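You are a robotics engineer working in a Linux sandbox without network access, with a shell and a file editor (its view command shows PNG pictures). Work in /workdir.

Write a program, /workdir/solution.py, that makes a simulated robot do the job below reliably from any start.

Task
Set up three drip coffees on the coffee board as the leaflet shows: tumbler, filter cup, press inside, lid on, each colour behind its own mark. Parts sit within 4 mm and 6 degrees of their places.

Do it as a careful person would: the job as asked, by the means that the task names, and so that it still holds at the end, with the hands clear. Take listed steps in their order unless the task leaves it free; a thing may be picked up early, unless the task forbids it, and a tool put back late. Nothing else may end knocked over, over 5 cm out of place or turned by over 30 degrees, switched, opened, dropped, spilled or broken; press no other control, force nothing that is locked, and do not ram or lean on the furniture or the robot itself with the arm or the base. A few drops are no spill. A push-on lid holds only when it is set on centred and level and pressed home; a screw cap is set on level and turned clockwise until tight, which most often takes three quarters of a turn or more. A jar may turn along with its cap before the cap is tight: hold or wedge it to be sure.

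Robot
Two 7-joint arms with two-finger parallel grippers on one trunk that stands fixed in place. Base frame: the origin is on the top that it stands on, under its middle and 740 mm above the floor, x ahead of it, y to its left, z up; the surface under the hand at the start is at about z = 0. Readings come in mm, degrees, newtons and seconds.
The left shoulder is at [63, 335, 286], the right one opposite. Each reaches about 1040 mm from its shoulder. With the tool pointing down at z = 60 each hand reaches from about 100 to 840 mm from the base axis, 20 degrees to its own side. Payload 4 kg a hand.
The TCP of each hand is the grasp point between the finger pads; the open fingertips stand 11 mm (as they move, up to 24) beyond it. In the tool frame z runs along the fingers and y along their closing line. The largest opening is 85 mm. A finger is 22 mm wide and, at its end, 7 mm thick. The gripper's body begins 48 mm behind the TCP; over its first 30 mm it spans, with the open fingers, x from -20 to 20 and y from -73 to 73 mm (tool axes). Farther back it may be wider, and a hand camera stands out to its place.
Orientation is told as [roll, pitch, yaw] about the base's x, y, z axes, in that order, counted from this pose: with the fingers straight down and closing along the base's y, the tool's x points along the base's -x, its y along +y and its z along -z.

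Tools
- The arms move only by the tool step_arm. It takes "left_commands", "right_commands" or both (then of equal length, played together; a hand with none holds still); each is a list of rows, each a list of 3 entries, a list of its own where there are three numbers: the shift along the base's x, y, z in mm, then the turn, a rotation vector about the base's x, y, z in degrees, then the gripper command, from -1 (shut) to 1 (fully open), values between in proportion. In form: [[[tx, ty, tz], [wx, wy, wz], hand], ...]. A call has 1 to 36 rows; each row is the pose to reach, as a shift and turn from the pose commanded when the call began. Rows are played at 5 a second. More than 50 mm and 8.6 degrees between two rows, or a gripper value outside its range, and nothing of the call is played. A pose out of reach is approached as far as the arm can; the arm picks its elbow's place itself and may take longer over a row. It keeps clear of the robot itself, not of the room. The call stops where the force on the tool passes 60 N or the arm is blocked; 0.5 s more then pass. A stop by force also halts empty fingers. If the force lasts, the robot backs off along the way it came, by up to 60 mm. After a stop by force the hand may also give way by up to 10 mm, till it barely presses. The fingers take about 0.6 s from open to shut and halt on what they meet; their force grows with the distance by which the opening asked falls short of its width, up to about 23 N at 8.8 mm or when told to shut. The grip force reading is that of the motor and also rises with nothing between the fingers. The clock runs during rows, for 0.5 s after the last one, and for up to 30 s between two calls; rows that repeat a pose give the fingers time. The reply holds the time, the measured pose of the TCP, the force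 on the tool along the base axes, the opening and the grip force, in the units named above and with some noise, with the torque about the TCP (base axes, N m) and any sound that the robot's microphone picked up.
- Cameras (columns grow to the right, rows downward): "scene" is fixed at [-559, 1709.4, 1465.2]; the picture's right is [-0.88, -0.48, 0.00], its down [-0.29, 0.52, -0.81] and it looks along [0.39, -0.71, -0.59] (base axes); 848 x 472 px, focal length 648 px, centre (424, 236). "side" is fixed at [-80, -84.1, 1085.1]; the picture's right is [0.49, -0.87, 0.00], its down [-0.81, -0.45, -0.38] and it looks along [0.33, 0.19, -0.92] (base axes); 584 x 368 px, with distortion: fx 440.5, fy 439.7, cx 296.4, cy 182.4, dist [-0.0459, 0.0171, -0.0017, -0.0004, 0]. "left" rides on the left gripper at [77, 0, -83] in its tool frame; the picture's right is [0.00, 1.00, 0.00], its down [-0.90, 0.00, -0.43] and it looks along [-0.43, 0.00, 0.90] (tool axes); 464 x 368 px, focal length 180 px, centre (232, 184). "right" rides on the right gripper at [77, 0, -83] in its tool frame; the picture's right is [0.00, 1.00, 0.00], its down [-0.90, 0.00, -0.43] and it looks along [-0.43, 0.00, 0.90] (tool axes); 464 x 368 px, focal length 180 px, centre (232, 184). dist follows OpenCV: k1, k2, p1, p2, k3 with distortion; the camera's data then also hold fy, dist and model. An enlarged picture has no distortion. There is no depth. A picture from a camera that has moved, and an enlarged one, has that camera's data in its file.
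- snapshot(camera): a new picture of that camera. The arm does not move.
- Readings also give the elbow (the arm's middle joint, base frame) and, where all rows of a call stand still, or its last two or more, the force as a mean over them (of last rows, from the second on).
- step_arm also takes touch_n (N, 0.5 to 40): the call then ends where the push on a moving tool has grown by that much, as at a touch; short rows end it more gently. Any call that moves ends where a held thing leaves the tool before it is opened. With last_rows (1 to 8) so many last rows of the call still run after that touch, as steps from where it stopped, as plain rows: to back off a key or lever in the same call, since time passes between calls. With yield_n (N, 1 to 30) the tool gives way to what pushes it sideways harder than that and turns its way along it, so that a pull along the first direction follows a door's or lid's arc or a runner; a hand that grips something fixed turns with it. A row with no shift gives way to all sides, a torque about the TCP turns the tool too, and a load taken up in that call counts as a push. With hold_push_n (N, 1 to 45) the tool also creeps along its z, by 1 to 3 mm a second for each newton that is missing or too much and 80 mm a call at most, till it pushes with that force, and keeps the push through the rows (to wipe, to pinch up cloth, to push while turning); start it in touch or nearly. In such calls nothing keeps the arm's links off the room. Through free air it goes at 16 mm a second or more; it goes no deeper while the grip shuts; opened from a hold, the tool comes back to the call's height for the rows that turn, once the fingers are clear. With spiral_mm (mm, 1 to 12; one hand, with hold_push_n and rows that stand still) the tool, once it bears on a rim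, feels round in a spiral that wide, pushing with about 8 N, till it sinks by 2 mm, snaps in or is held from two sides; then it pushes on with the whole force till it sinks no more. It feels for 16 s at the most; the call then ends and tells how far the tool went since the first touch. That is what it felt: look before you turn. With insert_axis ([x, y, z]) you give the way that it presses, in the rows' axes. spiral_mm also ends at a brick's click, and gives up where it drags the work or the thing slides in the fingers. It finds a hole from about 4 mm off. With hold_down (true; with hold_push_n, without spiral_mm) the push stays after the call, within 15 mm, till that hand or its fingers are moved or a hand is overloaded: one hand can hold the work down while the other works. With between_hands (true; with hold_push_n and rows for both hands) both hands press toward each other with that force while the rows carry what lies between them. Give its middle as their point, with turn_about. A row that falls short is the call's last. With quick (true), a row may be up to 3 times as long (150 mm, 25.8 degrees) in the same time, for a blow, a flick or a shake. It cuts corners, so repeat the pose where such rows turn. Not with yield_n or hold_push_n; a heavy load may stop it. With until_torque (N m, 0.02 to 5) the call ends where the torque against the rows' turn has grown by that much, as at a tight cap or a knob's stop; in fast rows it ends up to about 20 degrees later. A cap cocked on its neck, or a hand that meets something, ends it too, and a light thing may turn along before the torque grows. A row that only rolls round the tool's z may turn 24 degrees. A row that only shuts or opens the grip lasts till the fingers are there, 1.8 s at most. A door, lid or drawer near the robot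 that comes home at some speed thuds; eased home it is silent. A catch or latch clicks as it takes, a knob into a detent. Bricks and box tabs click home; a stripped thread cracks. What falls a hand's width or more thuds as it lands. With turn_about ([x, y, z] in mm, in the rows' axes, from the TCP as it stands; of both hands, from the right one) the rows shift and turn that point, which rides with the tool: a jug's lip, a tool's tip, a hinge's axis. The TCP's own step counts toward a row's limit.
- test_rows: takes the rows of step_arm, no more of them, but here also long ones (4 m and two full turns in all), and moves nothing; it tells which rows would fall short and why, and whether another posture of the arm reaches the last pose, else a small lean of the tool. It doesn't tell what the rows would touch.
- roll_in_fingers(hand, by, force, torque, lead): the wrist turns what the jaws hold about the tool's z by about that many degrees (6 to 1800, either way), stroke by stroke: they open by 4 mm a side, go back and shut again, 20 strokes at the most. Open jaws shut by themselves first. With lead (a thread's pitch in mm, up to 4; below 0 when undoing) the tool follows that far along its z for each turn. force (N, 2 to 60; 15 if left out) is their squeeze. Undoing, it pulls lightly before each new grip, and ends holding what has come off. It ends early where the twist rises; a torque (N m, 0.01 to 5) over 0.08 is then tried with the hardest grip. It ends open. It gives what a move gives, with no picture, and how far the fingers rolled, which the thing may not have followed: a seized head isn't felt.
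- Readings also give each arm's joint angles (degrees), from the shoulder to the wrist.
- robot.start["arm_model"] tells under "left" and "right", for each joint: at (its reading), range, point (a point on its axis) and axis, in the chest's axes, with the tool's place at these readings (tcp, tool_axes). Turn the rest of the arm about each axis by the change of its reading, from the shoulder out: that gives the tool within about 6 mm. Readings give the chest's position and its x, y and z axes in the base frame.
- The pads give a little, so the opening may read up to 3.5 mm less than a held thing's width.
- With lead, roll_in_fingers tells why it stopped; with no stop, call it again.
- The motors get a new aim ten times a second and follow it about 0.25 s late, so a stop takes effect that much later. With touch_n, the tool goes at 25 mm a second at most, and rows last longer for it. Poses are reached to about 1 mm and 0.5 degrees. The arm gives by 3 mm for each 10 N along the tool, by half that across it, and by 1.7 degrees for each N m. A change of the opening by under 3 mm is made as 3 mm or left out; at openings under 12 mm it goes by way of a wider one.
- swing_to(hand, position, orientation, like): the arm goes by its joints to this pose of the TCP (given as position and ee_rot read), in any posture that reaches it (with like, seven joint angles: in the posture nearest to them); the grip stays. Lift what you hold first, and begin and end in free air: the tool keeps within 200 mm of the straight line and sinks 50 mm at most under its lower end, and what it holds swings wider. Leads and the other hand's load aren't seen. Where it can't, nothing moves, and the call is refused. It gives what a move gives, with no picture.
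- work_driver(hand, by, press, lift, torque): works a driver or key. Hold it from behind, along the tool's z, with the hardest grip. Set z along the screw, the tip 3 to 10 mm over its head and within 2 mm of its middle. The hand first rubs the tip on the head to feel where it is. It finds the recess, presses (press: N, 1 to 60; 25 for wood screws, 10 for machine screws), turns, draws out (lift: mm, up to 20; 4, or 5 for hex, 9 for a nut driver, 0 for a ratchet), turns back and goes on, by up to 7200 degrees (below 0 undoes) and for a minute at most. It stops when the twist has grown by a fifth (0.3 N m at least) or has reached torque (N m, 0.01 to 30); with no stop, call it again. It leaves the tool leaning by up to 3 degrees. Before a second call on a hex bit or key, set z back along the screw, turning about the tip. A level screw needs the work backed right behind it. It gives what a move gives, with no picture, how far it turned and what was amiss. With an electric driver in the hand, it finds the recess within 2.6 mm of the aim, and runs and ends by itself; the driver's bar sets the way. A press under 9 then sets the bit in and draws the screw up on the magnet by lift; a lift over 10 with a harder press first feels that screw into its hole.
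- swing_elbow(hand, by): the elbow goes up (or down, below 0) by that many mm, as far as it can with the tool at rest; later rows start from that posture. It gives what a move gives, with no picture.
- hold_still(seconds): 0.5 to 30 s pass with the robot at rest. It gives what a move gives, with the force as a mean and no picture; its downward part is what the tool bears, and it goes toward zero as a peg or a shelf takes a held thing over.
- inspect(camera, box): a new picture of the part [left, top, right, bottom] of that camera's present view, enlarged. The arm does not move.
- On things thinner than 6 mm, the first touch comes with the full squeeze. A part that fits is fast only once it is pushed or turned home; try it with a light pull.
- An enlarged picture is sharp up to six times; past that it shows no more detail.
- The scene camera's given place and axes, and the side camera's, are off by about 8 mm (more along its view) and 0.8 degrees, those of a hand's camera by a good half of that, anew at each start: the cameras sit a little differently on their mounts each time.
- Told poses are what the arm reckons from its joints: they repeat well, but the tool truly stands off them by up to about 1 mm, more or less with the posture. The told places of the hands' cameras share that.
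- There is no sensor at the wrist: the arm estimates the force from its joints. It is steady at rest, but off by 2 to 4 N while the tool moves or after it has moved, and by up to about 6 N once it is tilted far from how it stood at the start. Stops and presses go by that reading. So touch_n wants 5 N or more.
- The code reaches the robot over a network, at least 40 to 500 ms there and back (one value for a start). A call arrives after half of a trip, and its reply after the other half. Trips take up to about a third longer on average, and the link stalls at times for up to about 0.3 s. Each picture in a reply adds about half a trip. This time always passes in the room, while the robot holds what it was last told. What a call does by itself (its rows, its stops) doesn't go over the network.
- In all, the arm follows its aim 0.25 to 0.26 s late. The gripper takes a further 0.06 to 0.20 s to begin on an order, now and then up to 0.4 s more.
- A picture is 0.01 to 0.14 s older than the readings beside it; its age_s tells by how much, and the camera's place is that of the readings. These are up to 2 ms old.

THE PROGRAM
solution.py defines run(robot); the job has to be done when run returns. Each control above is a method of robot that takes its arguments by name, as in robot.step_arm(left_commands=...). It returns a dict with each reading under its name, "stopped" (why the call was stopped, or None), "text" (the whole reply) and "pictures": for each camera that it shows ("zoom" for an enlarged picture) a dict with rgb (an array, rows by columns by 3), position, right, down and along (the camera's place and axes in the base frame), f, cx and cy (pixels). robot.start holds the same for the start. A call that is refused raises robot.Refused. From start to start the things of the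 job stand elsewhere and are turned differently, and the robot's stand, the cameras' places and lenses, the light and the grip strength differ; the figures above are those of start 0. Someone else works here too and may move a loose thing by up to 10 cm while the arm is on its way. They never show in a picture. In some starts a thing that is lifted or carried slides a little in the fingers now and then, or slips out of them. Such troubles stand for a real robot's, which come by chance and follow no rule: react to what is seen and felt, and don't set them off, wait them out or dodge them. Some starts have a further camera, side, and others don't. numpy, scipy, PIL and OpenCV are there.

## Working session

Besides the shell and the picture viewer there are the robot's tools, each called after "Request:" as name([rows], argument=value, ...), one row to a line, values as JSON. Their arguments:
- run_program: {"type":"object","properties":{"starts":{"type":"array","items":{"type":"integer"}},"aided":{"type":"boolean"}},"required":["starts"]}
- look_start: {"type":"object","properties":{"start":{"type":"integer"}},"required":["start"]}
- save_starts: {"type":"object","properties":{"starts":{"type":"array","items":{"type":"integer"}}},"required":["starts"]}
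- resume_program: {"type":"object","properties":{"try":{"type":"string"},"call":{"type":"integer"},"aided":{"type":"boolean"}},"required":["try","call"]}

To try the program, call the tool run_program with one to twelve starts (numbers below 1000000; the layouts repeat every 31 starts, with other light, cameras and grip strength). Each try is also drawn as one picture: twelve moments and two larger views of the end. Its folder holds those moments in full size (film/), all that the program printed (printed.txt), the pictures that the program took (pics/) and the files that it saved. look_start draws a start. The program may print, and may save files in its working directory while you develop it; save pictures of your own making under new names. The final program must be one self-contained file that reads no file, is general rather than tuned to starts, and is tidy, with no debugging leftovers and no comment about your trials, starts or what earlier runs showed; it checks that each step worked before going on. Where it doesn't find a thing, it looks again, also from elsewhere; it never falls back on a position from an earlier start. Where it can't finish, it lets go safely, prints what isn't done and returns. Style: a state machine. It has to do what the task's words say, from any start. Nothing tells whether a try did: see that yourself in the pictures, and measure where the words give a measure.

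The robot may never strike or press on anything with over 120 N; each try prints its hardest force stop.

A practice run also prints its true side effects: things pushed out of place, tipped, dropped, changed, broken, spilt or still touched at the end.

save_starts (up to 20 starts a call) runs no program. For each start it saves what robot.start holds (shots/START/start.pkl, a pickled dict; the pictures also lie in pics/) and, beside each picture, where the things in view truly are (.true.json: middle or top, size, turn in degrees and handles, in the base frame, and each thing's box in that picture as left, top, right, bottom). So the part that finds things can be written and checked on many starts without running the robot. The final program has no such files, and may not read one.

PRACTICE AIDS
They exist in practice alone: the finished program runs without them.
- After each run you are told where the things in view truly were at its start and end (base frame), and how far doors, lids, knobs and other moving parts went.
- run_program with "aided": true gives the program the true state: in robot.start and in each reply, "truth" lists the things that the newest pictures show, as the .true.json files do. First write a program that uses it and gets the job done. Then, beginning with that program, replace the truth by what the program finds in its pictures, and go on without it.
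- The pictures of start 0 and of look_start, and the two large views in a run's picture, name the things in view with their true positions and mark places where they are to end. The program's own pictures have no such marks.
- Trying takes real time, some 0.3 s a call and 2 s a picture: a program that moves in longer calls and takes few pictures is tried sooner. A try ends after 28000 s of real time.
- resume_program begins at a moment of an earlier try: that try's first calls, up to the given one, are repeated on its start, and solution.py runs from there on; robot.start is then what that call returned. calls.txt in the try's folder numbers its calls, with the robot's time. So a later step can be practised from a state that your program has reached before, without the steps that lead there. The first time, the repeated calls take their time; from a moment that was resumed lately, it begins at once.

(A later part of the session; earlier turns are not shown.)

View /workdir/v/a.png

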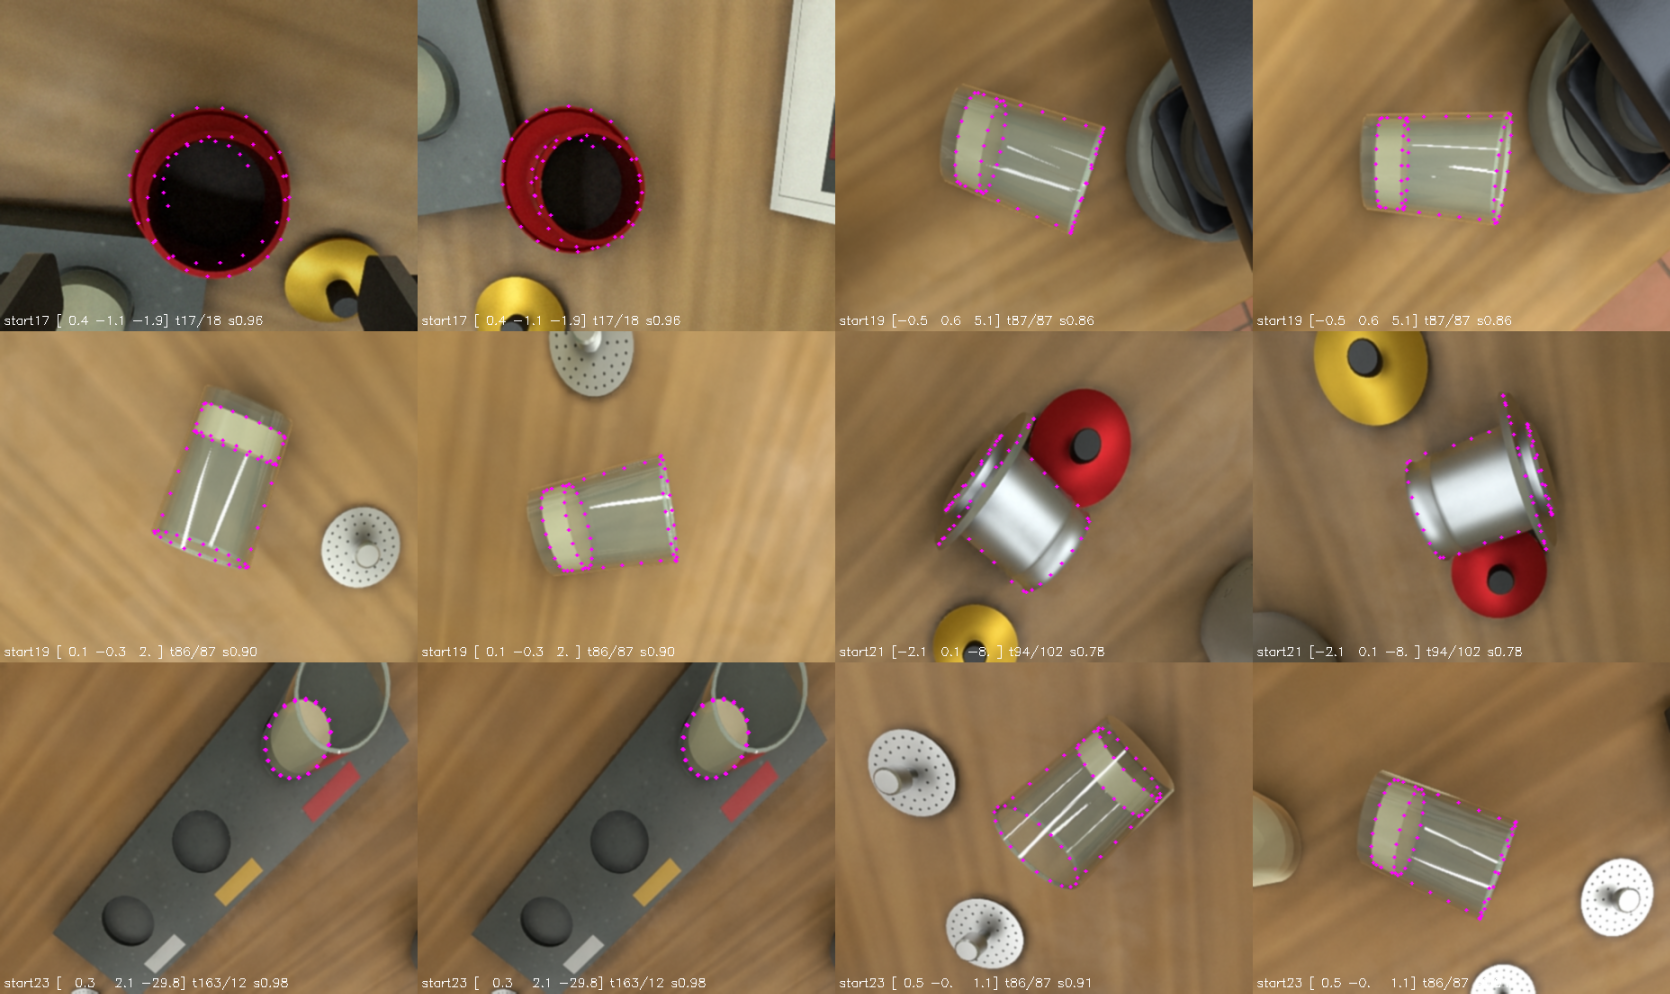

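```bash
cd /workdir && wc -l src/*.py dev.py && cat src/a_head.py && cat src/b_arm.py
```

```text
  200 src/a_head.py
  258 src/b_arm.py
  289 src/c_room.py
   98 src/d_view.py
  119 src/e_find.py
  243 src/f_fit.py
   85 src/f_g_fallen.py
  440 src/g_job.py
   66 dev.py
 1798 total
"""Set up three drip coffees on the coffee board, in the leaflet's order.

The hand cameras find the room and the parts and are calibrated on the board.
Every part is measured before it is taken, again in the fingers, and once more
in its place.  Lengths are in mm and angles in degrees, in the base frame.
A tool pose is [x, y, z, yaw, lean]: the lean is about the closing line, so the
pads always stand upright.
"""
import itertools
from dataclasses import dataclass, field

import cv2
import numpy as np
from scipy import ndimage
from scipy.optimize import least_squares
from scipy.spatial.transform import Rotation

# ---------------------------------------------------------------- the things


@dataclass(frozen=True, eq=False)
class Kind:
    """A round part.  Heights count from its underside."""
    name: str
    height: float
    radius: float
    outline: tuple      # (radius, from height, to height) of the cylinders that enclose it
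    rings: tuple        # (radius, height, look) of the circles seen from above
    edges: tuple        # (radius, height, side faced; 0 for both) of the circles seen from anywhere
    flanks: tuple       # (radius, height) of points on its side wall
    seat: float         # height of its underside over the table when it is in place
    entry: float        # how far it sinks into what takes it
    width: float        # what the fingers close on
    pinch: float        # height of the middle of the fingertips when they hold it
    wide: float         # opening to take it
    release: float      # opening to let it go
    coloured: bool


TUMBLER = Kind("tumbler", 78.0, 29.0, ((29.0, 0.0, 78.0),),
               ((27.55, 77.9, "line"), (23.05, 22.7, "fall")),
               ((27.5, 77.5, 0), (23.0, 22.7, 1), (22.4, 9.0, -1)),
               ((22.6, 12), (22.9, 19), (24.0, 32), (24.6, 44), (25.2, 56), (25.8, 68)),
               12.0, 10.0, 57.3, 42.0, 85.0, 74.0, False)
CUP = Kind("cup", 66.0, 41.0, ((41.0, 5.0, 8.0), (28.0, 0.0, 65.0)),
           ((25.45, 65.8, "rise"), (28.2, 65.8, "step"), (39.1, 8.6, "groove")),
           ((27.5, 65.5, 1), (41.0, 8.0, 0), (24.0, 0.0, -1)),
           ((27.0, 20), (27.0, 30), (27.0, 40), (28.3, 56)),
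           84.0, 6.0, 57.0, 30.0, 85.0, 74.0, True)
PRESS = Kind("press", 29.0, 23.5, ((23.5, 0.0, 4.0), (7.2, 0.0, 28.5)),
             ((23.55, 4.0, "fall"), (6.05, 29.0, "step"), (19.7, 4.0, "holes"), (14.55, 4.0, "holes")),
             ((23.5, 2.5, 0), (6.5, 28.5, 1)),
             ((7.0, 19), (7.0, 25)),
             112.5, 37.5, 14.2, 19.0, 36.0, 19.0, False)
LID = Kind("lid", 30.0, 30.0, ((30.0, 0.0, 7.5), (18.0, 0.0, 12.0), (8.4, 0.0, 29.5)),
           ((30.2, 7.5, "step"), (7.1, 29.8, "step")),
           ((30.0, 6.5, 0), (7.5, 29.5, 1)),
           ((8.0, 19), (8.0, 25)),
           144.0, 6.0, 16.3, 17.0, 38.0, 30.0, True)
ORDER = (TUMBLER, CUP, PRESS, LID)
COLOURS = ("silver", "gold", "red")
CUP_BORE, CUP_BED = 25.4, 28.0

BOARD_HALF = np.array([170.0, 55.0])
BOARD_TOP = 22.0
RECESSES = np.array([[-105.0, 8.0], [0.0, 8.0], [105.0, 8.0]])
RECESS_RADIUS = 26.15
MARKS = np.array([[-105.0, -41.0], [0.0, -41.0], [105.0, -41.0]])
MARK_HALF = np.array([24.1, 8.1])

LEAFLET_HALF = np.array([210.0, 96.5])
LEAFLET_TOP = 265.0
LEAFLET_RUN = 134.0


@dataclass(eq=False)
class Part:
    kind: Kind
    colour: str
    foot: np.ndarray                    # middle of its underside
    axis: np.ndarray = field(default_factory=lambda: np.array([0.0, 0.0, 1.0]))
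    slot: int = None                    # the stack that it stands in
    seated: bool = False                # whether it was seen to sit well there
    tried: list = field(default_factory=list)   # the grasps (arm, lean, yaw) that led to trouble

    @property
    def name(self):
        return f"{self.colour} {self.kind.name}" if self.kind.coloured else self.kind.name

    @property
    def tilt(self):
        return float(np.degrees(np.arccos(np.clip(self.axis[2], -1, 1))))

    @property
    def middle(self):
        return self.foot + self.axis * self.kind.height / 2

    @property
    def lowest(self):
        """The height of its lowest point."""
        return self.foot[2] + min(z * self.axis[2] - radius * norm(self.axis[:2])
                                  for radius, *heights in self.kind.outline for z in heights)

    @property
    def opening(self):
        """The opening of the fingers to take it."""
        return self.kind.wide if self.slot is None else self.kind.release


class Trouble(Exception):
    """A step did not go as it should."""


# ------------------------------------------------------------------ geometry

UP = np.array([0.0, 0.0, 1.0])


def norm(v):
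    return np.linalg.norm(v, axis=-1)


def unit(v):
    return v / np.maximum(norm(v), 1e-9)[..., None]


def dot(a, b):
    return (a * b).sum(-1)


def wrap(angle):
    return (angle + 180.0) % 360.0 - 180.0


def heading(angle):
    a = np.radians(angle)
    return np.stack([np.cos(a), np.sin(a), np.zeros_like(a)], -1)


def bearing(v):
    return np.degrees(np.arctan2(v[..., 1], v[..., 0]))


def grid(*axes):
    return np.stack(np.meshgrid(*axes, indexing="ij"), -1).reshape(-1, len(axes)).astype(float)


def to_base(frame, points):
    """Points given in a level frame [x, y, yaw], in the base frame."""
    frame = np.asarray(frame, float)[..., None, :]
    along, across = heading(frame[..., 2]), heading(frame[..., 2] + 90.0)
    return (frame * [1, 1, 0] + along * points[..., :1] + across * points[..., 1:2]
            + UP * points[..., 2:])


def to_frame(frame, points):
    d = points - [frame[0], frame[1], 0.0]
    return np.stack([d @ heading(frame[2]), d @ heading(frame[2] + 90.0), d[..., 2]], -1)


def at_height(xy, z):
    xy = np.asarray(xy, float)[..., :2]
    return np.concatenate([xy, np.full(xy.shape[:-1] + (1,), float(z))], -1)


def box_gap(points, low, high):
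    d = np.maximum(np.asarray(low) - points, points - np.asarray(high))
    return norm(np.maximum(d, 0)) + np.minimum(d.max(-1), 0)


def rod_gap(points, a, b):
    t = np.clip(dot(points - a, b - a) / dot(b - a, b - a), 0, 1)
    return norm(points - a - t[..., None] * (b - a))


def part_gap(points, part):
    d = points - part.foot
    along = d @ part.axis
    out = norm(d - along[..., None] * part.axis)
    return np.min([box_gap(np.stack([out, along], -1), (-r, low), (r, high))
                   for r, low, high in part.kind.outline], 0)


def within(points, part):
    """Whether points lie in a part's solid."""
    d = points - part.foot
    along = d @ part.axis
    hollow = (part.kind is CUP) & (along > CUP_BED) & (norm(d - along[..., None] * part.axis) < CUP_BORE)
    return (part_gap(points, part) < -0.3) & ~hollow


def circle(foot, axis, radius, height, count):
    """Points of a circle round an axis, and their outward directions."""
    foot, axis = np.asarray(foot, float)[..., None, :], np.asarray(axis, float)[..., None, :]
    u = unit(np.cross(axis, [0.6, 0.64, 0.48]))
    a = np.arange(count)[:, None] * 2 * np.pi / count
    out = u * np.cos(a) + np.cross(axis, u) * np.sin(a)
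    return foot + height * axis + radius * out, out


# ------------------------------------------------------------------ the arms

DOWN = np.diag([-1.0, 1.0, -1.0])
LENS = np.array([77.0, 0.0, -83.0])
LENS_AXES = Rotation.from_euler("xyz", [-25.5, 0.0, 90.0], degrees=True).as_matrix()
FULL_OPEN = 85.0
SPAN = (250.0, 724.0)                   # usable distances from shoulder to wrist
MAST = ((np.array([0.0, 0.0, -40.0]), np.array([0.0, 0.0, 30.0]), 52.0),
        (np.array([-12.0, 0.0, 100.0]), np.array([-240.0, 0.0, 1020.0]), 24.0))
MAST_BRACKET = ((-110.0, -27.0, 40.0), (74.0, 27.0, 108.0))


def tool_axes(poses):
    """The tool's x, y and z axes as columns."""
    ahead, lean = heading(poses[..., 3]), np.radians(poses[..., 4:5])
    return np.stack([np.sin(lean) * UP - np.cos(lean) * ahead, heading(poses[..., 3] + 90.0),
                     -np.sin(lean) * ahead - np.cos(lean) * UP], -1)


def pose_from(position, axes):
    return np.array([*position, bearing(axes[:, 1]) - 90.0,
                     np.degrees(np.arctan2(axes[2, 0], -axes[2, 2]))])


def moved(poses, shift):
    return np.concatenate([poses[..., :3] + shift, poses[..., 3:]], -1)


def from_tool(poses, points):
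    return poses[..., None, :3] + points @ np.swapaxes(tool_axes(poses), -1, -2)


def in_view(poses, point):
    """Whether a point lies well inside the picture, above the fingers."""
    d = ((point - poses[..., :3])[..., None, :] @ tool_axes(poses))[..., 0, :] - LENS
    right, down, along = np.moveaxis(d @ LENS_AXES, -1, 0)
    return (np.abs(right) < 0.75 * along) & (down > -0.66 * along) & (down < 0.03 * along)


def fingertip(opening):
    """How far the fingertips stand beyond the TCP."""
    return np.sqrt(57.15 ** 2 - (opening / 2 - 5.6) ** 2) - 32.7


def hand_balls(opening):
    """Balls [x, y, z, radius] in the tool frame that enclose the hand."""
    tip, pad, share = fingertip(opening), opening / 2, opening / FULL_OPEN
    finger = [(x, pad + 6.5, tip - back, r) for x in (-5, 5)
              for back, r in ((6, 7.5), (17, 8.5), (30, 8.5))]
    finger += [(0, pad + 20, tip - 48, 16), (0, 42 + 22 * share, -40 - 20 * share, 17),
               (0, 52 + 9 * share, -60 - 24 * share, 17), (0, 18, -72, 26), (62, 28, -149, 23)]
    body = [(0, 0, -115, 42), (0, 0, -155, 44), (0, 0, -195, 46), (0, 0, -235, 48),
            (0, 0, -275, 52), (0, 0, -310, 62), (-40, 0, -100, 27), (82, 0, -96, 25),
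            (55, 0, -115, 18), (62, 0, -149, 23)]
    return np.array(finger + [(x, -y, z, r) for x, y, z, r in finger] + body, float)


@dataclass(eq=False)
class Hold:
    """A part as it sits in the fingers, in the tool frame."""
    part: Part
    foot: np.ndarray
    axis: np.ndarray

    @classmethod
    def planned(cls, part, lean):
        """The hold that results from taking an upright part with this lean."""
        kind, a = part.kind, np.radians(lean)
        axis = np.array([np.sin(a), 0.0, -np.cos(a)])
        if kind.width > 30:
            return cls(part, np.array([0, 0, fingertip(kind.width) - 19]) - axis * (kind.pinch + 19), axis)
        rise = max(0.0, 9.0 * abs(np.sin(a)) - 1.5)
        return cls(part, np.array([0, 0, fingertip(kind.width) - 5]) - axis * (kind.pinch + 5 + rise), axis)

    @property
    def lean(self):
        """The lean of the tool that holds the part upright."""
        return float(np.degrees(np.arctan2(self.axis[0], -self.axis[2])))

    def pose(self, foot, yaw):
        """The tool poses at which the part stands upright on this foot."""
        yaw = np.asarray(yaw, float)
        poses = np.stack([0 * yaw] * 3 + [yaw, self.lean + 0 * yaw], -1)
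        return moved(poses, foot - tool_axes(poses) @ self.foot)

    def balls(self):
        points = [circle(self.foot, self.axis, r - 4, z, 12 if r > 10 else 3)[0]
                  for r, low, high in self.part.kind.outline
                  for z in np.linspace(low + 2, high - 2, 1 + int((high - low) // 25))]
        return np.pad(np.concatenate(points), ((0, 0), (0, 1)), constant_values=4.5)


class Arm:
    """One arm: its postures and the rows that move it."""

    def __init__(self, robot, name):
        self.robot, self.name = robot, name
        model = robot.start["arm_model"][name]
        joints = np.array(model["point"]) + robot.start["chest position"]
        self.shoulder = np.array([*joints[0, :2], joints[1, 2]])
        self.upper, self.fore = norm(joints[3] - joints[1]), norm(joints[5] - joints[3])
        self.hand = norm(np.array(model["tcp"]) - model["point"][5])
        self.roll_sign = np.sign(np.dot(model["axis"][6], model["tool_axes"][2]))
        picture = robot.start.get("pictures", {}).get(name, {"f": 179.5, "rgb": np.zeros((368, 464))})
        self.focal, self.picture = picture["f"], np.array(picture["rgb"].shape[1::-1], float)
        self.mount = np.zeros(6)        # how the camera sits off its told place
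        self.wood = np.zeros(3)         # the tones of the table in its pictures
        self.asked = FULL_OPEN
        self.hold = None
        self.slipped = False            # whether what it took last has left the tool
        self.rest = None
        self.read(robot.start)
        self.aim = self.position, self.axes

    def read(self, reply):
        key = self.name + "_"
        self.position = np.array(reply[key + "position"])
        self.axes = Rotation.from_euler("xyz", reply[key + "ee_rot"], degrees=True).as_matrix() @ DOWN
        self.pose = pose_from(self.position, self.axes)
        self.opening = reply[key + "opening"]
        self.force = np.array(reply[key + "wrist_force"])
        self.elbow = np.array(reply[key + "elbow"])
        self.roll = self.roll_sign * reply[key + "joint angles"][6]

    @property
    def holds(self):
        return not self.slipped and abs(self.opening - self.hold.part.kind.width) < 4.5

    @property
    def load(self):
        """The held part as it stands in the base frame."""
        part = self.hold.part
        return Part(part.kind, part.colour, self.aim[0] + self.aim[1] @ self.hold.foot, self.aim[1] @ self.hold.axis)

    def rods(self, pose=None):
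        """The arm as rods (from, to, radius), as it stands or at a pose."""
        elbow = self.elbow if pose is None else self.posture(pose)["elbow"]
        pose = self.pose if pose is None else pose
        wrist, palm, lens = from_tool(pose, np.array([[0, 0, -self.hand], [0, 0, -50], [70, 0, -120]]))
        return [(self.shoulder * [1, 1, 0], self.shoulder, 50.0), (self.shoulder, elbow, 66.0),
                (elbow, wrist, 62.0), (wrist, palm, 62.0), (palm, lens, 62.0)]

    def posture(self, poses):
        """The posture with the elbow up: places, span, wrist bend, twist and roll."""
        axes = tool_axes(poses)
        wrist = poses[..., :3] - self.hand * axes[..., 2]
        d = wrist - self.shoulder
        span, out = norm(d), heading(bearing(d))
        s = np.clip(span, self.upper - self.fore + 1, self.upper + self.fore - 0.1)
        rise = (np.arctan2(d[..., 2], norm(d[..., :2]))
                + np.arccos((self.upper ** 2 + s ** 2 - self.fore ** 2) / (2 * self.upper * s)))
        elbow = self.shoulder + self.upper * (np.cos(rise)[..., None] * out + np.sin(rise)[..., None] * UP)
        fore, side = unit(wrist - elbow), np.cross(UP, out)
        hinge = unit(np.cross(fore, axes[..., 2]))
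        return {"wrist": wrist, "elbow": elbow, "span": span, "radius": norm(d[..., :2]),
                "bend": np.degrees(np.arccos(np.clip(dot(fore, axes[..., 2]), -1, 1))),
                "twist": np.degrees(np.arccos(np.clip(dot(hinge, side), -1, 1))),
                "roll": np.degrees(np.arctan2(-dot(hinge, axes[..., 0]), -dot(hinge, axes[..., 1])))}

    def strain(self, poses):
        """Zero in easy postures, growing towards the joints' ends, infinite past them."""
        p = self.posture(poses)
        roll = np.abs(p["roll"])
        excess = np.stack([(285 - p["span"]) / (285 - SPAN[0]), (p["span"] - 680) / (SPAN[1] - 680),
                           (24 - p["bend"]) / 15, (p["bend"] - 98) / 14, (p["twist"] - 35) / 50,
                           (roll - 105) / 55, (170 - p["radius"]) / 70])
        return np.where(excess.max(0) > 1, np.inf, (np.maximum(excess, 0) ** 2).sum(0))

    def passes(self, poses):
        """Whether the joints can follow these poses."""
        p = self.posture(poses)
        return (p["bend"].min() >= min(7.0, p["bend"][0]) and p["bend"].max() < 115 and p["twist"].max() < 100
                and p["radius"].min() > 90 and np.abs(p["roll"][len(poses) // 8:]).max() < 172)

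    def polar(self, pose):
        """A pose as the wrist's bearing and radius, height, yaw from that bearing, lean."""
        posture = self.posture(pose)
        d, roll = posture["wrist"] - self.shoulder, self.roll if pose is self.pose else posture["roll"]
        turn = wrap(pose[3] - bearing(d) + 180.0 + roll) - 180.0 - roll
        return np.array([bearing(d), norm(d[:2]), pose[2], turn, pose[4]])

    def sweep(self, a, b):
        """The poses on the way between two polar poses, kept within reach."""
        count = 2 + int(np.max(np.abs(b - a) / [2.0, 12.0, 12.0, 6.0, 3.0]))
        angle, radius, z, turn, lean = np.linspace(a, b, count).T
        rise = z + self.hand * np.cos(np.radians(lean)) - self.shoulder[2]
        limits = [np.sqrt(np.maximum(span ** 2 - rise ** 2, 0)) for span in (SPAN[0] + 0.1, SPAN[1] - 0.1)]
        wrist = self.shoulder + heading(angle) * np.clip(radius, *limits)[:, None] + UP * rise[:, None]
        poses = np.column_stack([wrist, angle + turn, lean])
        return moved(poses, self.hand * tool_axes(poses)[..., 2])

    def rows(self, poses):
        shifts = poses[:, :3] - self.aim[0]
        turns = Rotation.from_matrix(tool_axes(poses) @ self.aim[1].T).as_rotvec(degrees=True)
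        for before, turn in zip(turns, turns[1:]):
            if norm(turn - before) > 180:
                turn -= 360.0 * unit(turn)
        grip = float(np.clip(2 * self.asked / FULL_OPEN - 1, -1, 1))
        return [[s.tolist(), t.tolist(), grip] for s, t in zip(shifts, turns)]

    def reaches(self, legs):
        """Whether the robot itself finds every pose of these legs within reach."""
        poses = np.concatenate(legs)
        rows = self.rows(poses[np.unique(np.linspace(0, len(poses) - 1, 30).round().astype(int))])
        try:
            return "fall short" not in self.robot.test_rows(**{self.name + "_commands": rows})["text"]
        except self.robot.Refused:
            return True

    def play(self, poses, **options):
        """Play one call; returns why it was stopped, or None."""
        reply = self.robot.step_arm(**{self.name + "_commands": self.rows(poses)}, **options)
        self.read(reply)
        self.slipped |= "left the tool" in (reply["stopped"] or "")
        goal, axes = poses[-1, :3], tool_axes(poses[-1])
        share = 1.0 if reply["stopped"] or norm(self.position - goal) > 3 else 0.3
        slack = Rotation.from_matrix(self.axes @ axes.T).as_rotvec()
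        self.aim = goal + share * (self.position - goal), Rotation.from_rotvec(share * slack).as_matrix() @ axes
        return reply["stopped"]

    def follow(self, poses, speed, **options):
        """Follow dense poses at this speed (mm a second), easing in and out."""
        poses = np.vstack([pose_from(*self.aim), poses])
        poses[:, 3] = np.unwrap(poses[:, 3], period=360.0)
        steps = np.diff(poses, axis=0)
        effort = np.maximum(norm(steps[:, :3]) / (speed / 5), norm(steps[:, 3:]) / min(7.5, speed / 20))
        along = np.concatenate([[0.0], np.cumsum(effort + 1e-6)])
        cuts = np.linspace(0, along[-1], 2 + int(along[-1] // 22))
        for begin, end in zip(cuts, cuts[1:]):
            n = int(np.ceil(end - begin)) + 2
            pace = np.minimum(np.minimum(np.arange(1, n + 1), np.arange(n, 0, -1)), 3.0)
            marks = begin + (end - begin) * np.append(np.cumsum(pace), pace.sum()) / pace.sum()
            stop = self.play(np.column_stack([np.interp(marks, along, c) for c in poses.T]), **options)
            if stop:
                return stop
        return None

    def line(self, goal, speed, **options):
        """Go straight to a pose nearby."""
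        return self.follow(goal[None], speed, **options)

    def rise(self, by, speed=60.0, **options):
        return self.line(moved(pose_from(*self.aim), by * UP), speed, **options)

    def fingers(self, opening):
        """Drive the fingers to an opening with the arm at rest."""
        self.asked = opening
        return self.play(np.tile(pose_from(*self.aim), (4, 1)))

    def raise_elbow(self):
        if self.posture(self.pose)["elbow"][2] - self.elbow[2] > 6:
            try:
                self.read(self.robot.swing_elbow(hand=self.name, by=150))
            except self.robot.Refused:
                return
            self.aim = self.position, self.axes
```

```bash
cd /workdir && cat src/c_room.py
```

```text
# ------------------------------------------------------- the room and the ways

YAWS = np.arange(0.0, 360.0, 15.0)
LEANS = (0.0, -8.0, 8.0, -15.0, 15.0, -22.0, 22.0, -28.0, 28.0, -34.0, 34.0, -40.0)
LEAST_GAP = 4.0
OVERHEAD = 340.0                        # a height of the TCP that clears all on the table


@dataclass(eq=False)
class Plan:
    """How one part is taken, and where it goes."""
    cost: float
    arm: Arm
    hold: Hold
    yaw: float
    foot: np.ndarray
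    slot: int


def routes(start, end, low):
    """Corners of routes between two polar poses, from this height up, with their prices, the plainest first."""
    middle = float(bearing(heading(end[0]) + heading(start[0]) + heading(0.0) * 1.5))
    start[0], end[0] = middle + wrap(start[0] - middle), middle + wrap(end[0] - middle)
    found = []
    for rise in (0, 25, 50, 80, 120, 160, 210, 270, 330):
        if rise and low + rise > 420.0:
            break
        plain = start + np.array([0, 0, 1 / 3, 2 / 3, 1, 1])[:, None] * (end - start)
        plain[1:5, 2] = np.maximum(low + rise, np.repeat([start[2], end[2]], 2))
        found.append((rise / 60, plain))
        for bulge, early in itertools.product((60, -60, 130, -130), (0, 1)):
            corners = plain.copy()
            corners[2 - early:4 + early, 1] += bulge
            found.append((rise / 60 + abs(bulge) / 90 + 2 * early, corners))
        for radius in (340.0, 250.0, 180.0):
            corners = plain.copy()
            corners[2:4, :2] = (start[0], radius), (end[0], radius)
            found.append((rise / 60 + 800 / radius, corners))
    return sorted(found, key=lambda route: route[0])


class Room:
    """What is known to stand about, and the poses and ways that keep clear of it."""

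    def __init__(self, arms):
        self.arms = arms
        self.wall = None                # bearing and distance of the table's edge at the wall
        self.leaflet = None             # [x, y, yaw], its y axis pointing to its back
        self.board = None               # [x, y, yaw], its y axis pointing away from the marks
        self.marks = ("first", "second", "third")   # the colour of each mark, once it is read
        self.table = None               # a polygon that is known to be table
        self.parts = []

    def other(self, arm):
        return next(a for a in self.arms if a is not arm)

    def slot(self, index, z=0.0):
        return to_base(self.board, at_height(RECESSES, z))[index]

    def stack(self, index):
        return sorted((part for part in self.parts if part.slot == index), key=lambda part: part.kind.seat)

    def wanted(self):
        """The steps of the leaflet that are not done, in their order, as (kind, slot)."""
        return [(kind, slot) for kind in ORDER for slot in range(3)
                if not any(part.kind is kind and part.seated for part in self.stack(slot))]

    def fitting(self, kind, slot):
        """The parts that can be used for a step."""
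        return ([part for part in self.stack(slot) if part.kind is kind]
                or [part for part in self.parts if part.kind is kind and part.slot is None
                    and part.colour in (None, self.marks[slot])])

    def add(self, part):
        """Note a part that was found; a loose one of the same sort that it must be is dropped."""
        if part is None or any(norm(known.middle - part.middle) < 30 for known in self.parts):
            return
        same = [known for known in self.parts if known.name == part.name]
        loose = [known for known in same if known.slot is None]
        if len(same) >= (1 if part.kind.coloured else 3):
            if not loose:
                return
            self.parts.remove(min(loose, key=lambda known: norm(known.foot - part.foot)))
        self.parts.append(part)

    def place(self, kind, slot):
        """Where the foot of a part belongs: on the axis of what takes it."""
        under = [part for part in self.stack(slot) if part.kind is (TUMBLER if kind is CUP else CUP)]
        return at_height(under[0].foot if under and kind is not TUMBLER else self.slot(slot), kind.seat)

    def move_board(self, frame):
        """Take the board, and what stands on it, to be at a new frame."""
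        for part in self.parts:
            if part.slot is not None:
                part.foot = to_base(frame, to_frame(self.board, part.foot)[None])[0]
        self.board = frame

    def leaflet_gap(self, points):
        local = to_frame(self.leaflet, points)
        face = unit(np.array([0.0, -LEAFLET_TOP, LEAFLET_RUN]))
        return np.maximum(box_gap(local, (*-LEAFLET_HALF, -50.0), (*LEAFLET_HALF, LEAFLET_TOP)),
                          (local + [0.0, LEAFLET_HALF[1], 0.0]) @ face)

    def gap(self, points, skip=()):
        """Distance of points from the furniture, the mast and the parts."""
        gaps = [box_gap(points, *MAST_BRACKET)] + [rod_gap(points, a, b) - r for a, b, r in MAST]
        if self.wall is not None:
            gaps.append(self.wall[1] - 15.0 - points @ heading(self.wall[0]))
        if self.leaflet is not None:
            gaps.append(self.leaflet_gap(points) - 8.0)
        if self.board is not None and "board" not in skip:
            gaps.append(box_gap(to_frame(self.board, points), (*-BOARD_HALF, -50.0), (*BOARD_HALF, BOARD_TOP)))
        gaps += [part_gap(points, part) for part in self.parts if part not in skip]
        return np.min(gaps, 0)

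    def clearance(self, arm, poses, opening, hold=None, skip=(), resting=False):
        """The least distance of the arm and its load from anything else, for each pose.

        With resting, the other arm is taken to stand at its place of rest.
        """
        balls = hand_balls(opening)
        hand = len(balls)
        if hold is not None:
            balls, skip = np.vstack([balls, hold.balls()]), (*skip, hold.part)
        points, radii = from_tool(poses, balls[:, :3]), balls[:, 3]
        p = arm.posture(poses)
        wrist, elbow = p["wrist"][..., None, :], p["elbow"][..., None, :]
        own = np.minimum(rod_gap(points, arm.shoulder * [1, 1, 0], arm.shoulder) - 48.0,
                         rod_gap(points, arm.shoulder, elbow) - 58.0) - radii
        table = points[..., :hand, 2] - radii[:hand] + 8.0
        share = np.linspace(0, 0.75, 4)[:, None]
        points = np.concatenate([points, elbow + share * (wrist - elbow),
                                 elbow + share[1:] * (arm.shoulder - elbow)], -2)
        radii = np.concatenate([radii, np.full(7, 80.0)])
        other = self.other(arm)
        rods = other.rods(other.rest if resting else None)
        gaps = np.min([self.gap(points, skip)] + [rod_gap(points, a, b) - r for a, b, r in rods], 0)
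        return np.min([(gaps - radii).min(-1), own.min(-1), table.min(-1)], 0)

    def cost(self, arm, poses, opening, **known):
        """How awkward poses are; infinite where they are out of reach or not clear."""
        cost = arm.strain(poses)
        within = np.isfinite(cost)
        if within.any():
            gap = self.clearance(arm, poses[within], opening, **known)
            cost[within] += np.where(gap < LEAST_GAP, np.inf, 2.0 * np.clip(1 - gap / 35.0, 0, 1) ** 2)
        return cost

    def over_things(self, poses, hold):
        """How far a held part travels over other things."""
        below = at_height(from_tool(poses, hold.foot[None])[:, 0], 4.0)
        over = self.gap(below, (hold.part,)) < hold.part.kind.radius
        return norm(np.diff(below, axis=0)) @ over[1:]

    def ways(self, arm, start, goal, opening, hold=None, **known):
        """Clear ways (up, across, down) between two poses, the best first.

        An empty hand goes high; a load is carried low and round other things.
        """
        ends = self.clearance(arm, np.array([start, goal]), opening, hold, **known)
        found = []
        for price, corners in routes(arm.polar(start), arm.polar(goal), (min if hold else max)(start[2], goal[2])):
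            while found and found[0][0] <= price + 0.5:
                yield found.pop(0)[1]
            legs = [arm.sweep(a, b) for a, b in zip(corners, corners[1:])]
            legs = [legs[0], np.vstack(legs[1:-1]), legs[-1]]
            poses = np.vstack(legs)
            if not arm.passes(poses):
                continue
            gap = self.clearance(arm, poses, opening, hold, **known)
            marks = from_tool(poses, np.array([np.zeros(3), LENS]))
            wanted = np.min([ends[i] - 1 + 0.15 * norm(marks - marks[i]).max(-1) for i in (0, -1)], 0).clip(None, 30.0)
            if (gap >= np.minimum(wanted, 8.0)).all():
                price += np.max(wanted - gap).clip(0) / 4 + (self.over_things(poses, hold) / 50 if hold else 0.0)
                found.append((price, [leg for leg in legs if np.ptp(leg, axis=0).max() > 0.3]))
                found.sort(key=lambda way: way[0])
        for _, legs in found:
            yield legs

    def choose_rest(self, arm):
        """A pose of rest, folded up high and turned away from the work."""
        angles = np.arange(-150.0, 151.0, 10.0)
        poses = np.column_stack([at_height(arm.shoulder + 250.0 * heading(angles), OVERHEAD + 20),
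                                 angles - 180.0, 0 * angles])
        away = np.abs(angles - np.sign(arm.shoulder[1]) * 65.0)
        if self.wall is not None:
            away += np.where(poses[:, :3] @ heading(self.wall[0]) > self.wall[1] - 170.0, 500.0, 0.0)
        away += np.where(np.abs(poses[:, 1]) < abs(arm.shoulder[1]), 300.0, 0.0)
        return poses[np.argmin(away)]

    def viewpoints(self, arm, point, height, turn=None):
        """Poses at about this height that show a point from above, the best first."""
        dx, dy, lift, yaw = grid(*[(-160, -80, -40, 0, 40, 80, 160)] * 2, (0, 60, 130), YAWS).T
        poses = np.column_stack([point[0] + dx, point[1] + dy, height + lift, yaw, 0 * yaw])
        poses = poses[in_view(poses, point)]
        sight = unit(from_tool(poses, LENS[None])[:, 0] - point)
        price = 12.0 * (1 - sight[:, 2]) + (poses[:, 2] - height) / 70
        roll = arm.posture(poses)["roll"]
        price += np.abs(roll - arm.roll) / 300 if turn is None else np.abs(roll - turn) / 25
        best = np.argsort(price + arm.strain(poses))[:400]
        price = price[best] + self.cost(arm, poses[best], FULL_OPEN, resting=True)
        return [poses[best[i]] for i in np.argsort(price)[:12] if np.isfinite(price[i])]

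    def taking(self, hold, yaws):
        """Poses to take a part at: hovering, and round it."""
        grasp = hold.pose(hold.part.foot, yaws)
        return moved(grasp, UP * (hold.part.kind.height - hold.part.kind.pinch + 38.0)), grasp

    def setting(self, hold, foot, yaws):
        """Poses to set a part down at: with the place in sight, just over it, and down."""
        kind = hold.part.kind
        down = hold.pose(foot, yaws)
        entry = kind.entry if foot[2] > 1 else 0.0
        pose = hold.pose(np.zeros(3), 180.0)
        lens = from_tool(pose, LENS[None])[0]
        slope = min((lens[0] - r) / (lens[2] - low) for r, low, _ in kind.outline)
        aside = max(0.0, lens[0] - slope * (lens[2] + 32.0) + 30.0)
        sight = moved(down, UP * (entry + 32.0) + aside * heading(yaws))
        return sight, moved(down, UP * (entry + 10.0)), down

    def taking_costs(self, arm, hold, **known):
        part = hold.part
        skip = (part, *(self.stack(part.slot) if part.slot is not None else ()))
        hover, grasp = self.taking(hold, YAWS)
        cost = self.cost(arm, np.array([hover, (hover + grasp) / 2, grasp]), part.opening, skip=skip, **known).max(0)
        return cost + sum((abs(lean - hold.lean) < 3) + 2.0 * (np.abs(wrap(YAWS - yaw)) < 20)
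                          for tried, lean, yaw in part.tried if tried is arm)

    def setting_costs(self, arm, hold, foot, slot, **known):
        skip = ("board", *self.stack(slot)) if slot is not None else ()
        sight, over, down = self.setting(hold, foot, YAWS)
        kind = hold.part.kind
        passing = moved(over, UP * 22.0)
        carried = self.cost(arm, np.array([sight, (sight + passing) / 2, passing]), kind.width, hold=hold,
                            skip=skip, **known).max(0)
        opened = self.cost(arm, np.array([moved(down, UP * 70.0), over, down]), kind.release,
                           skip=(*skip, hold.part), **known).max(0)
        return np.maximum(carried, opened)

    def grasps(self, part, foot, slot):
        """Ways to bring a part to a foot, as (cost, arm, hold, yaw to take, yaw to set), the best first."""
        found = []
        for arm, lean in itertools.product(self.arms, LEANS):
            if part.kind is PRESS and (slot is not None or part.slot is not None) and abs(lean) > 10:
                continue
            hold = Hold.planned(part, lean)
            take = self.taking_costs(arm, hold, resting=True)
            if np.isfinite(take).any():
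                put = self.setting_costs(arm, hold, foot, slot, resting=True)
                roll = np.abs(arm.posture(hold.pose(part.foot, YAWS))["roll"])
                across = max(0.0, -part.foot[1] / arm.shoulder[1])
                total = take + put.min() + (lean / 22.0) ** 2 + roll / 900.0 + 3.0 * across
                found += [(total[i], arm, hold, YAWS[i], YAWS[put.argmin()])
                          for i in np.argsort(total)[:3] if np.isfinite(total[i])]
        return sorted(found, key=lambda way: way[0])

    def plan(self, part, foot, slot):
        """The best of these for which there is a clear way there and on, or None."""
        for cost, arm, hold, yaw, onward in self.grasps(part, foot, slot)[:12]:
            hover, _ = self.taking(hold, yaw)
            sight, _, _ = self.setting(hold, foot, onward)
            there = self.ways(arm, arm.rest, hover, part.opening, resting=True)
            on = self.ways(arm, hover, sight, part.kind.width, hold=hold, resting=True)
            if next(there, None) is not None and next(on, None) is not None:
                return Plan(cost, arm, hold, yaw, foot, slot)
        return None

    def free_spots(self, part):
        """Free places on the table, among the things that stand on it, the nearest first."""
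        spots = at_height(grid(np.arange(100, 700, 40), np.arange(-700, 700, 40)), 0.0)
        inside = np.array([cv2.pointPolygonTest(self.table, spot[:2], True) > 0 for spot in spots])
        bases = np.min([norm(spots - arm.shoulder * [1, 1, 0]) for arm in self.arms], 0)
        free = self.gap(spots + 15.0 * UP, (part,)) - part.kind.radius
        price = norm(spots - part.foot) / 150 + 3 * np.clip(1 - free / 90, 0, 1) + np.clip(330 - bases, 0, None) / 25
        return [spots[i] for i in np.argsort(price) if inside[i] and free[i] > 30]

    def plan_by_stages(self, part, foot, slot):
        """Bring a part to a free spot from which it can go on to its place."""
        for spot in self.free_spots(part)[:40:2]:
            origin = part.foot, part.slot
            part.foot, part.slot = spot, None
            onward = self.plan(part, foot, slot)
            part.foot, part.slot = origin
            plan = onward and self.plan(part, spot, None)
            if plan:
                return plan
        return None
```

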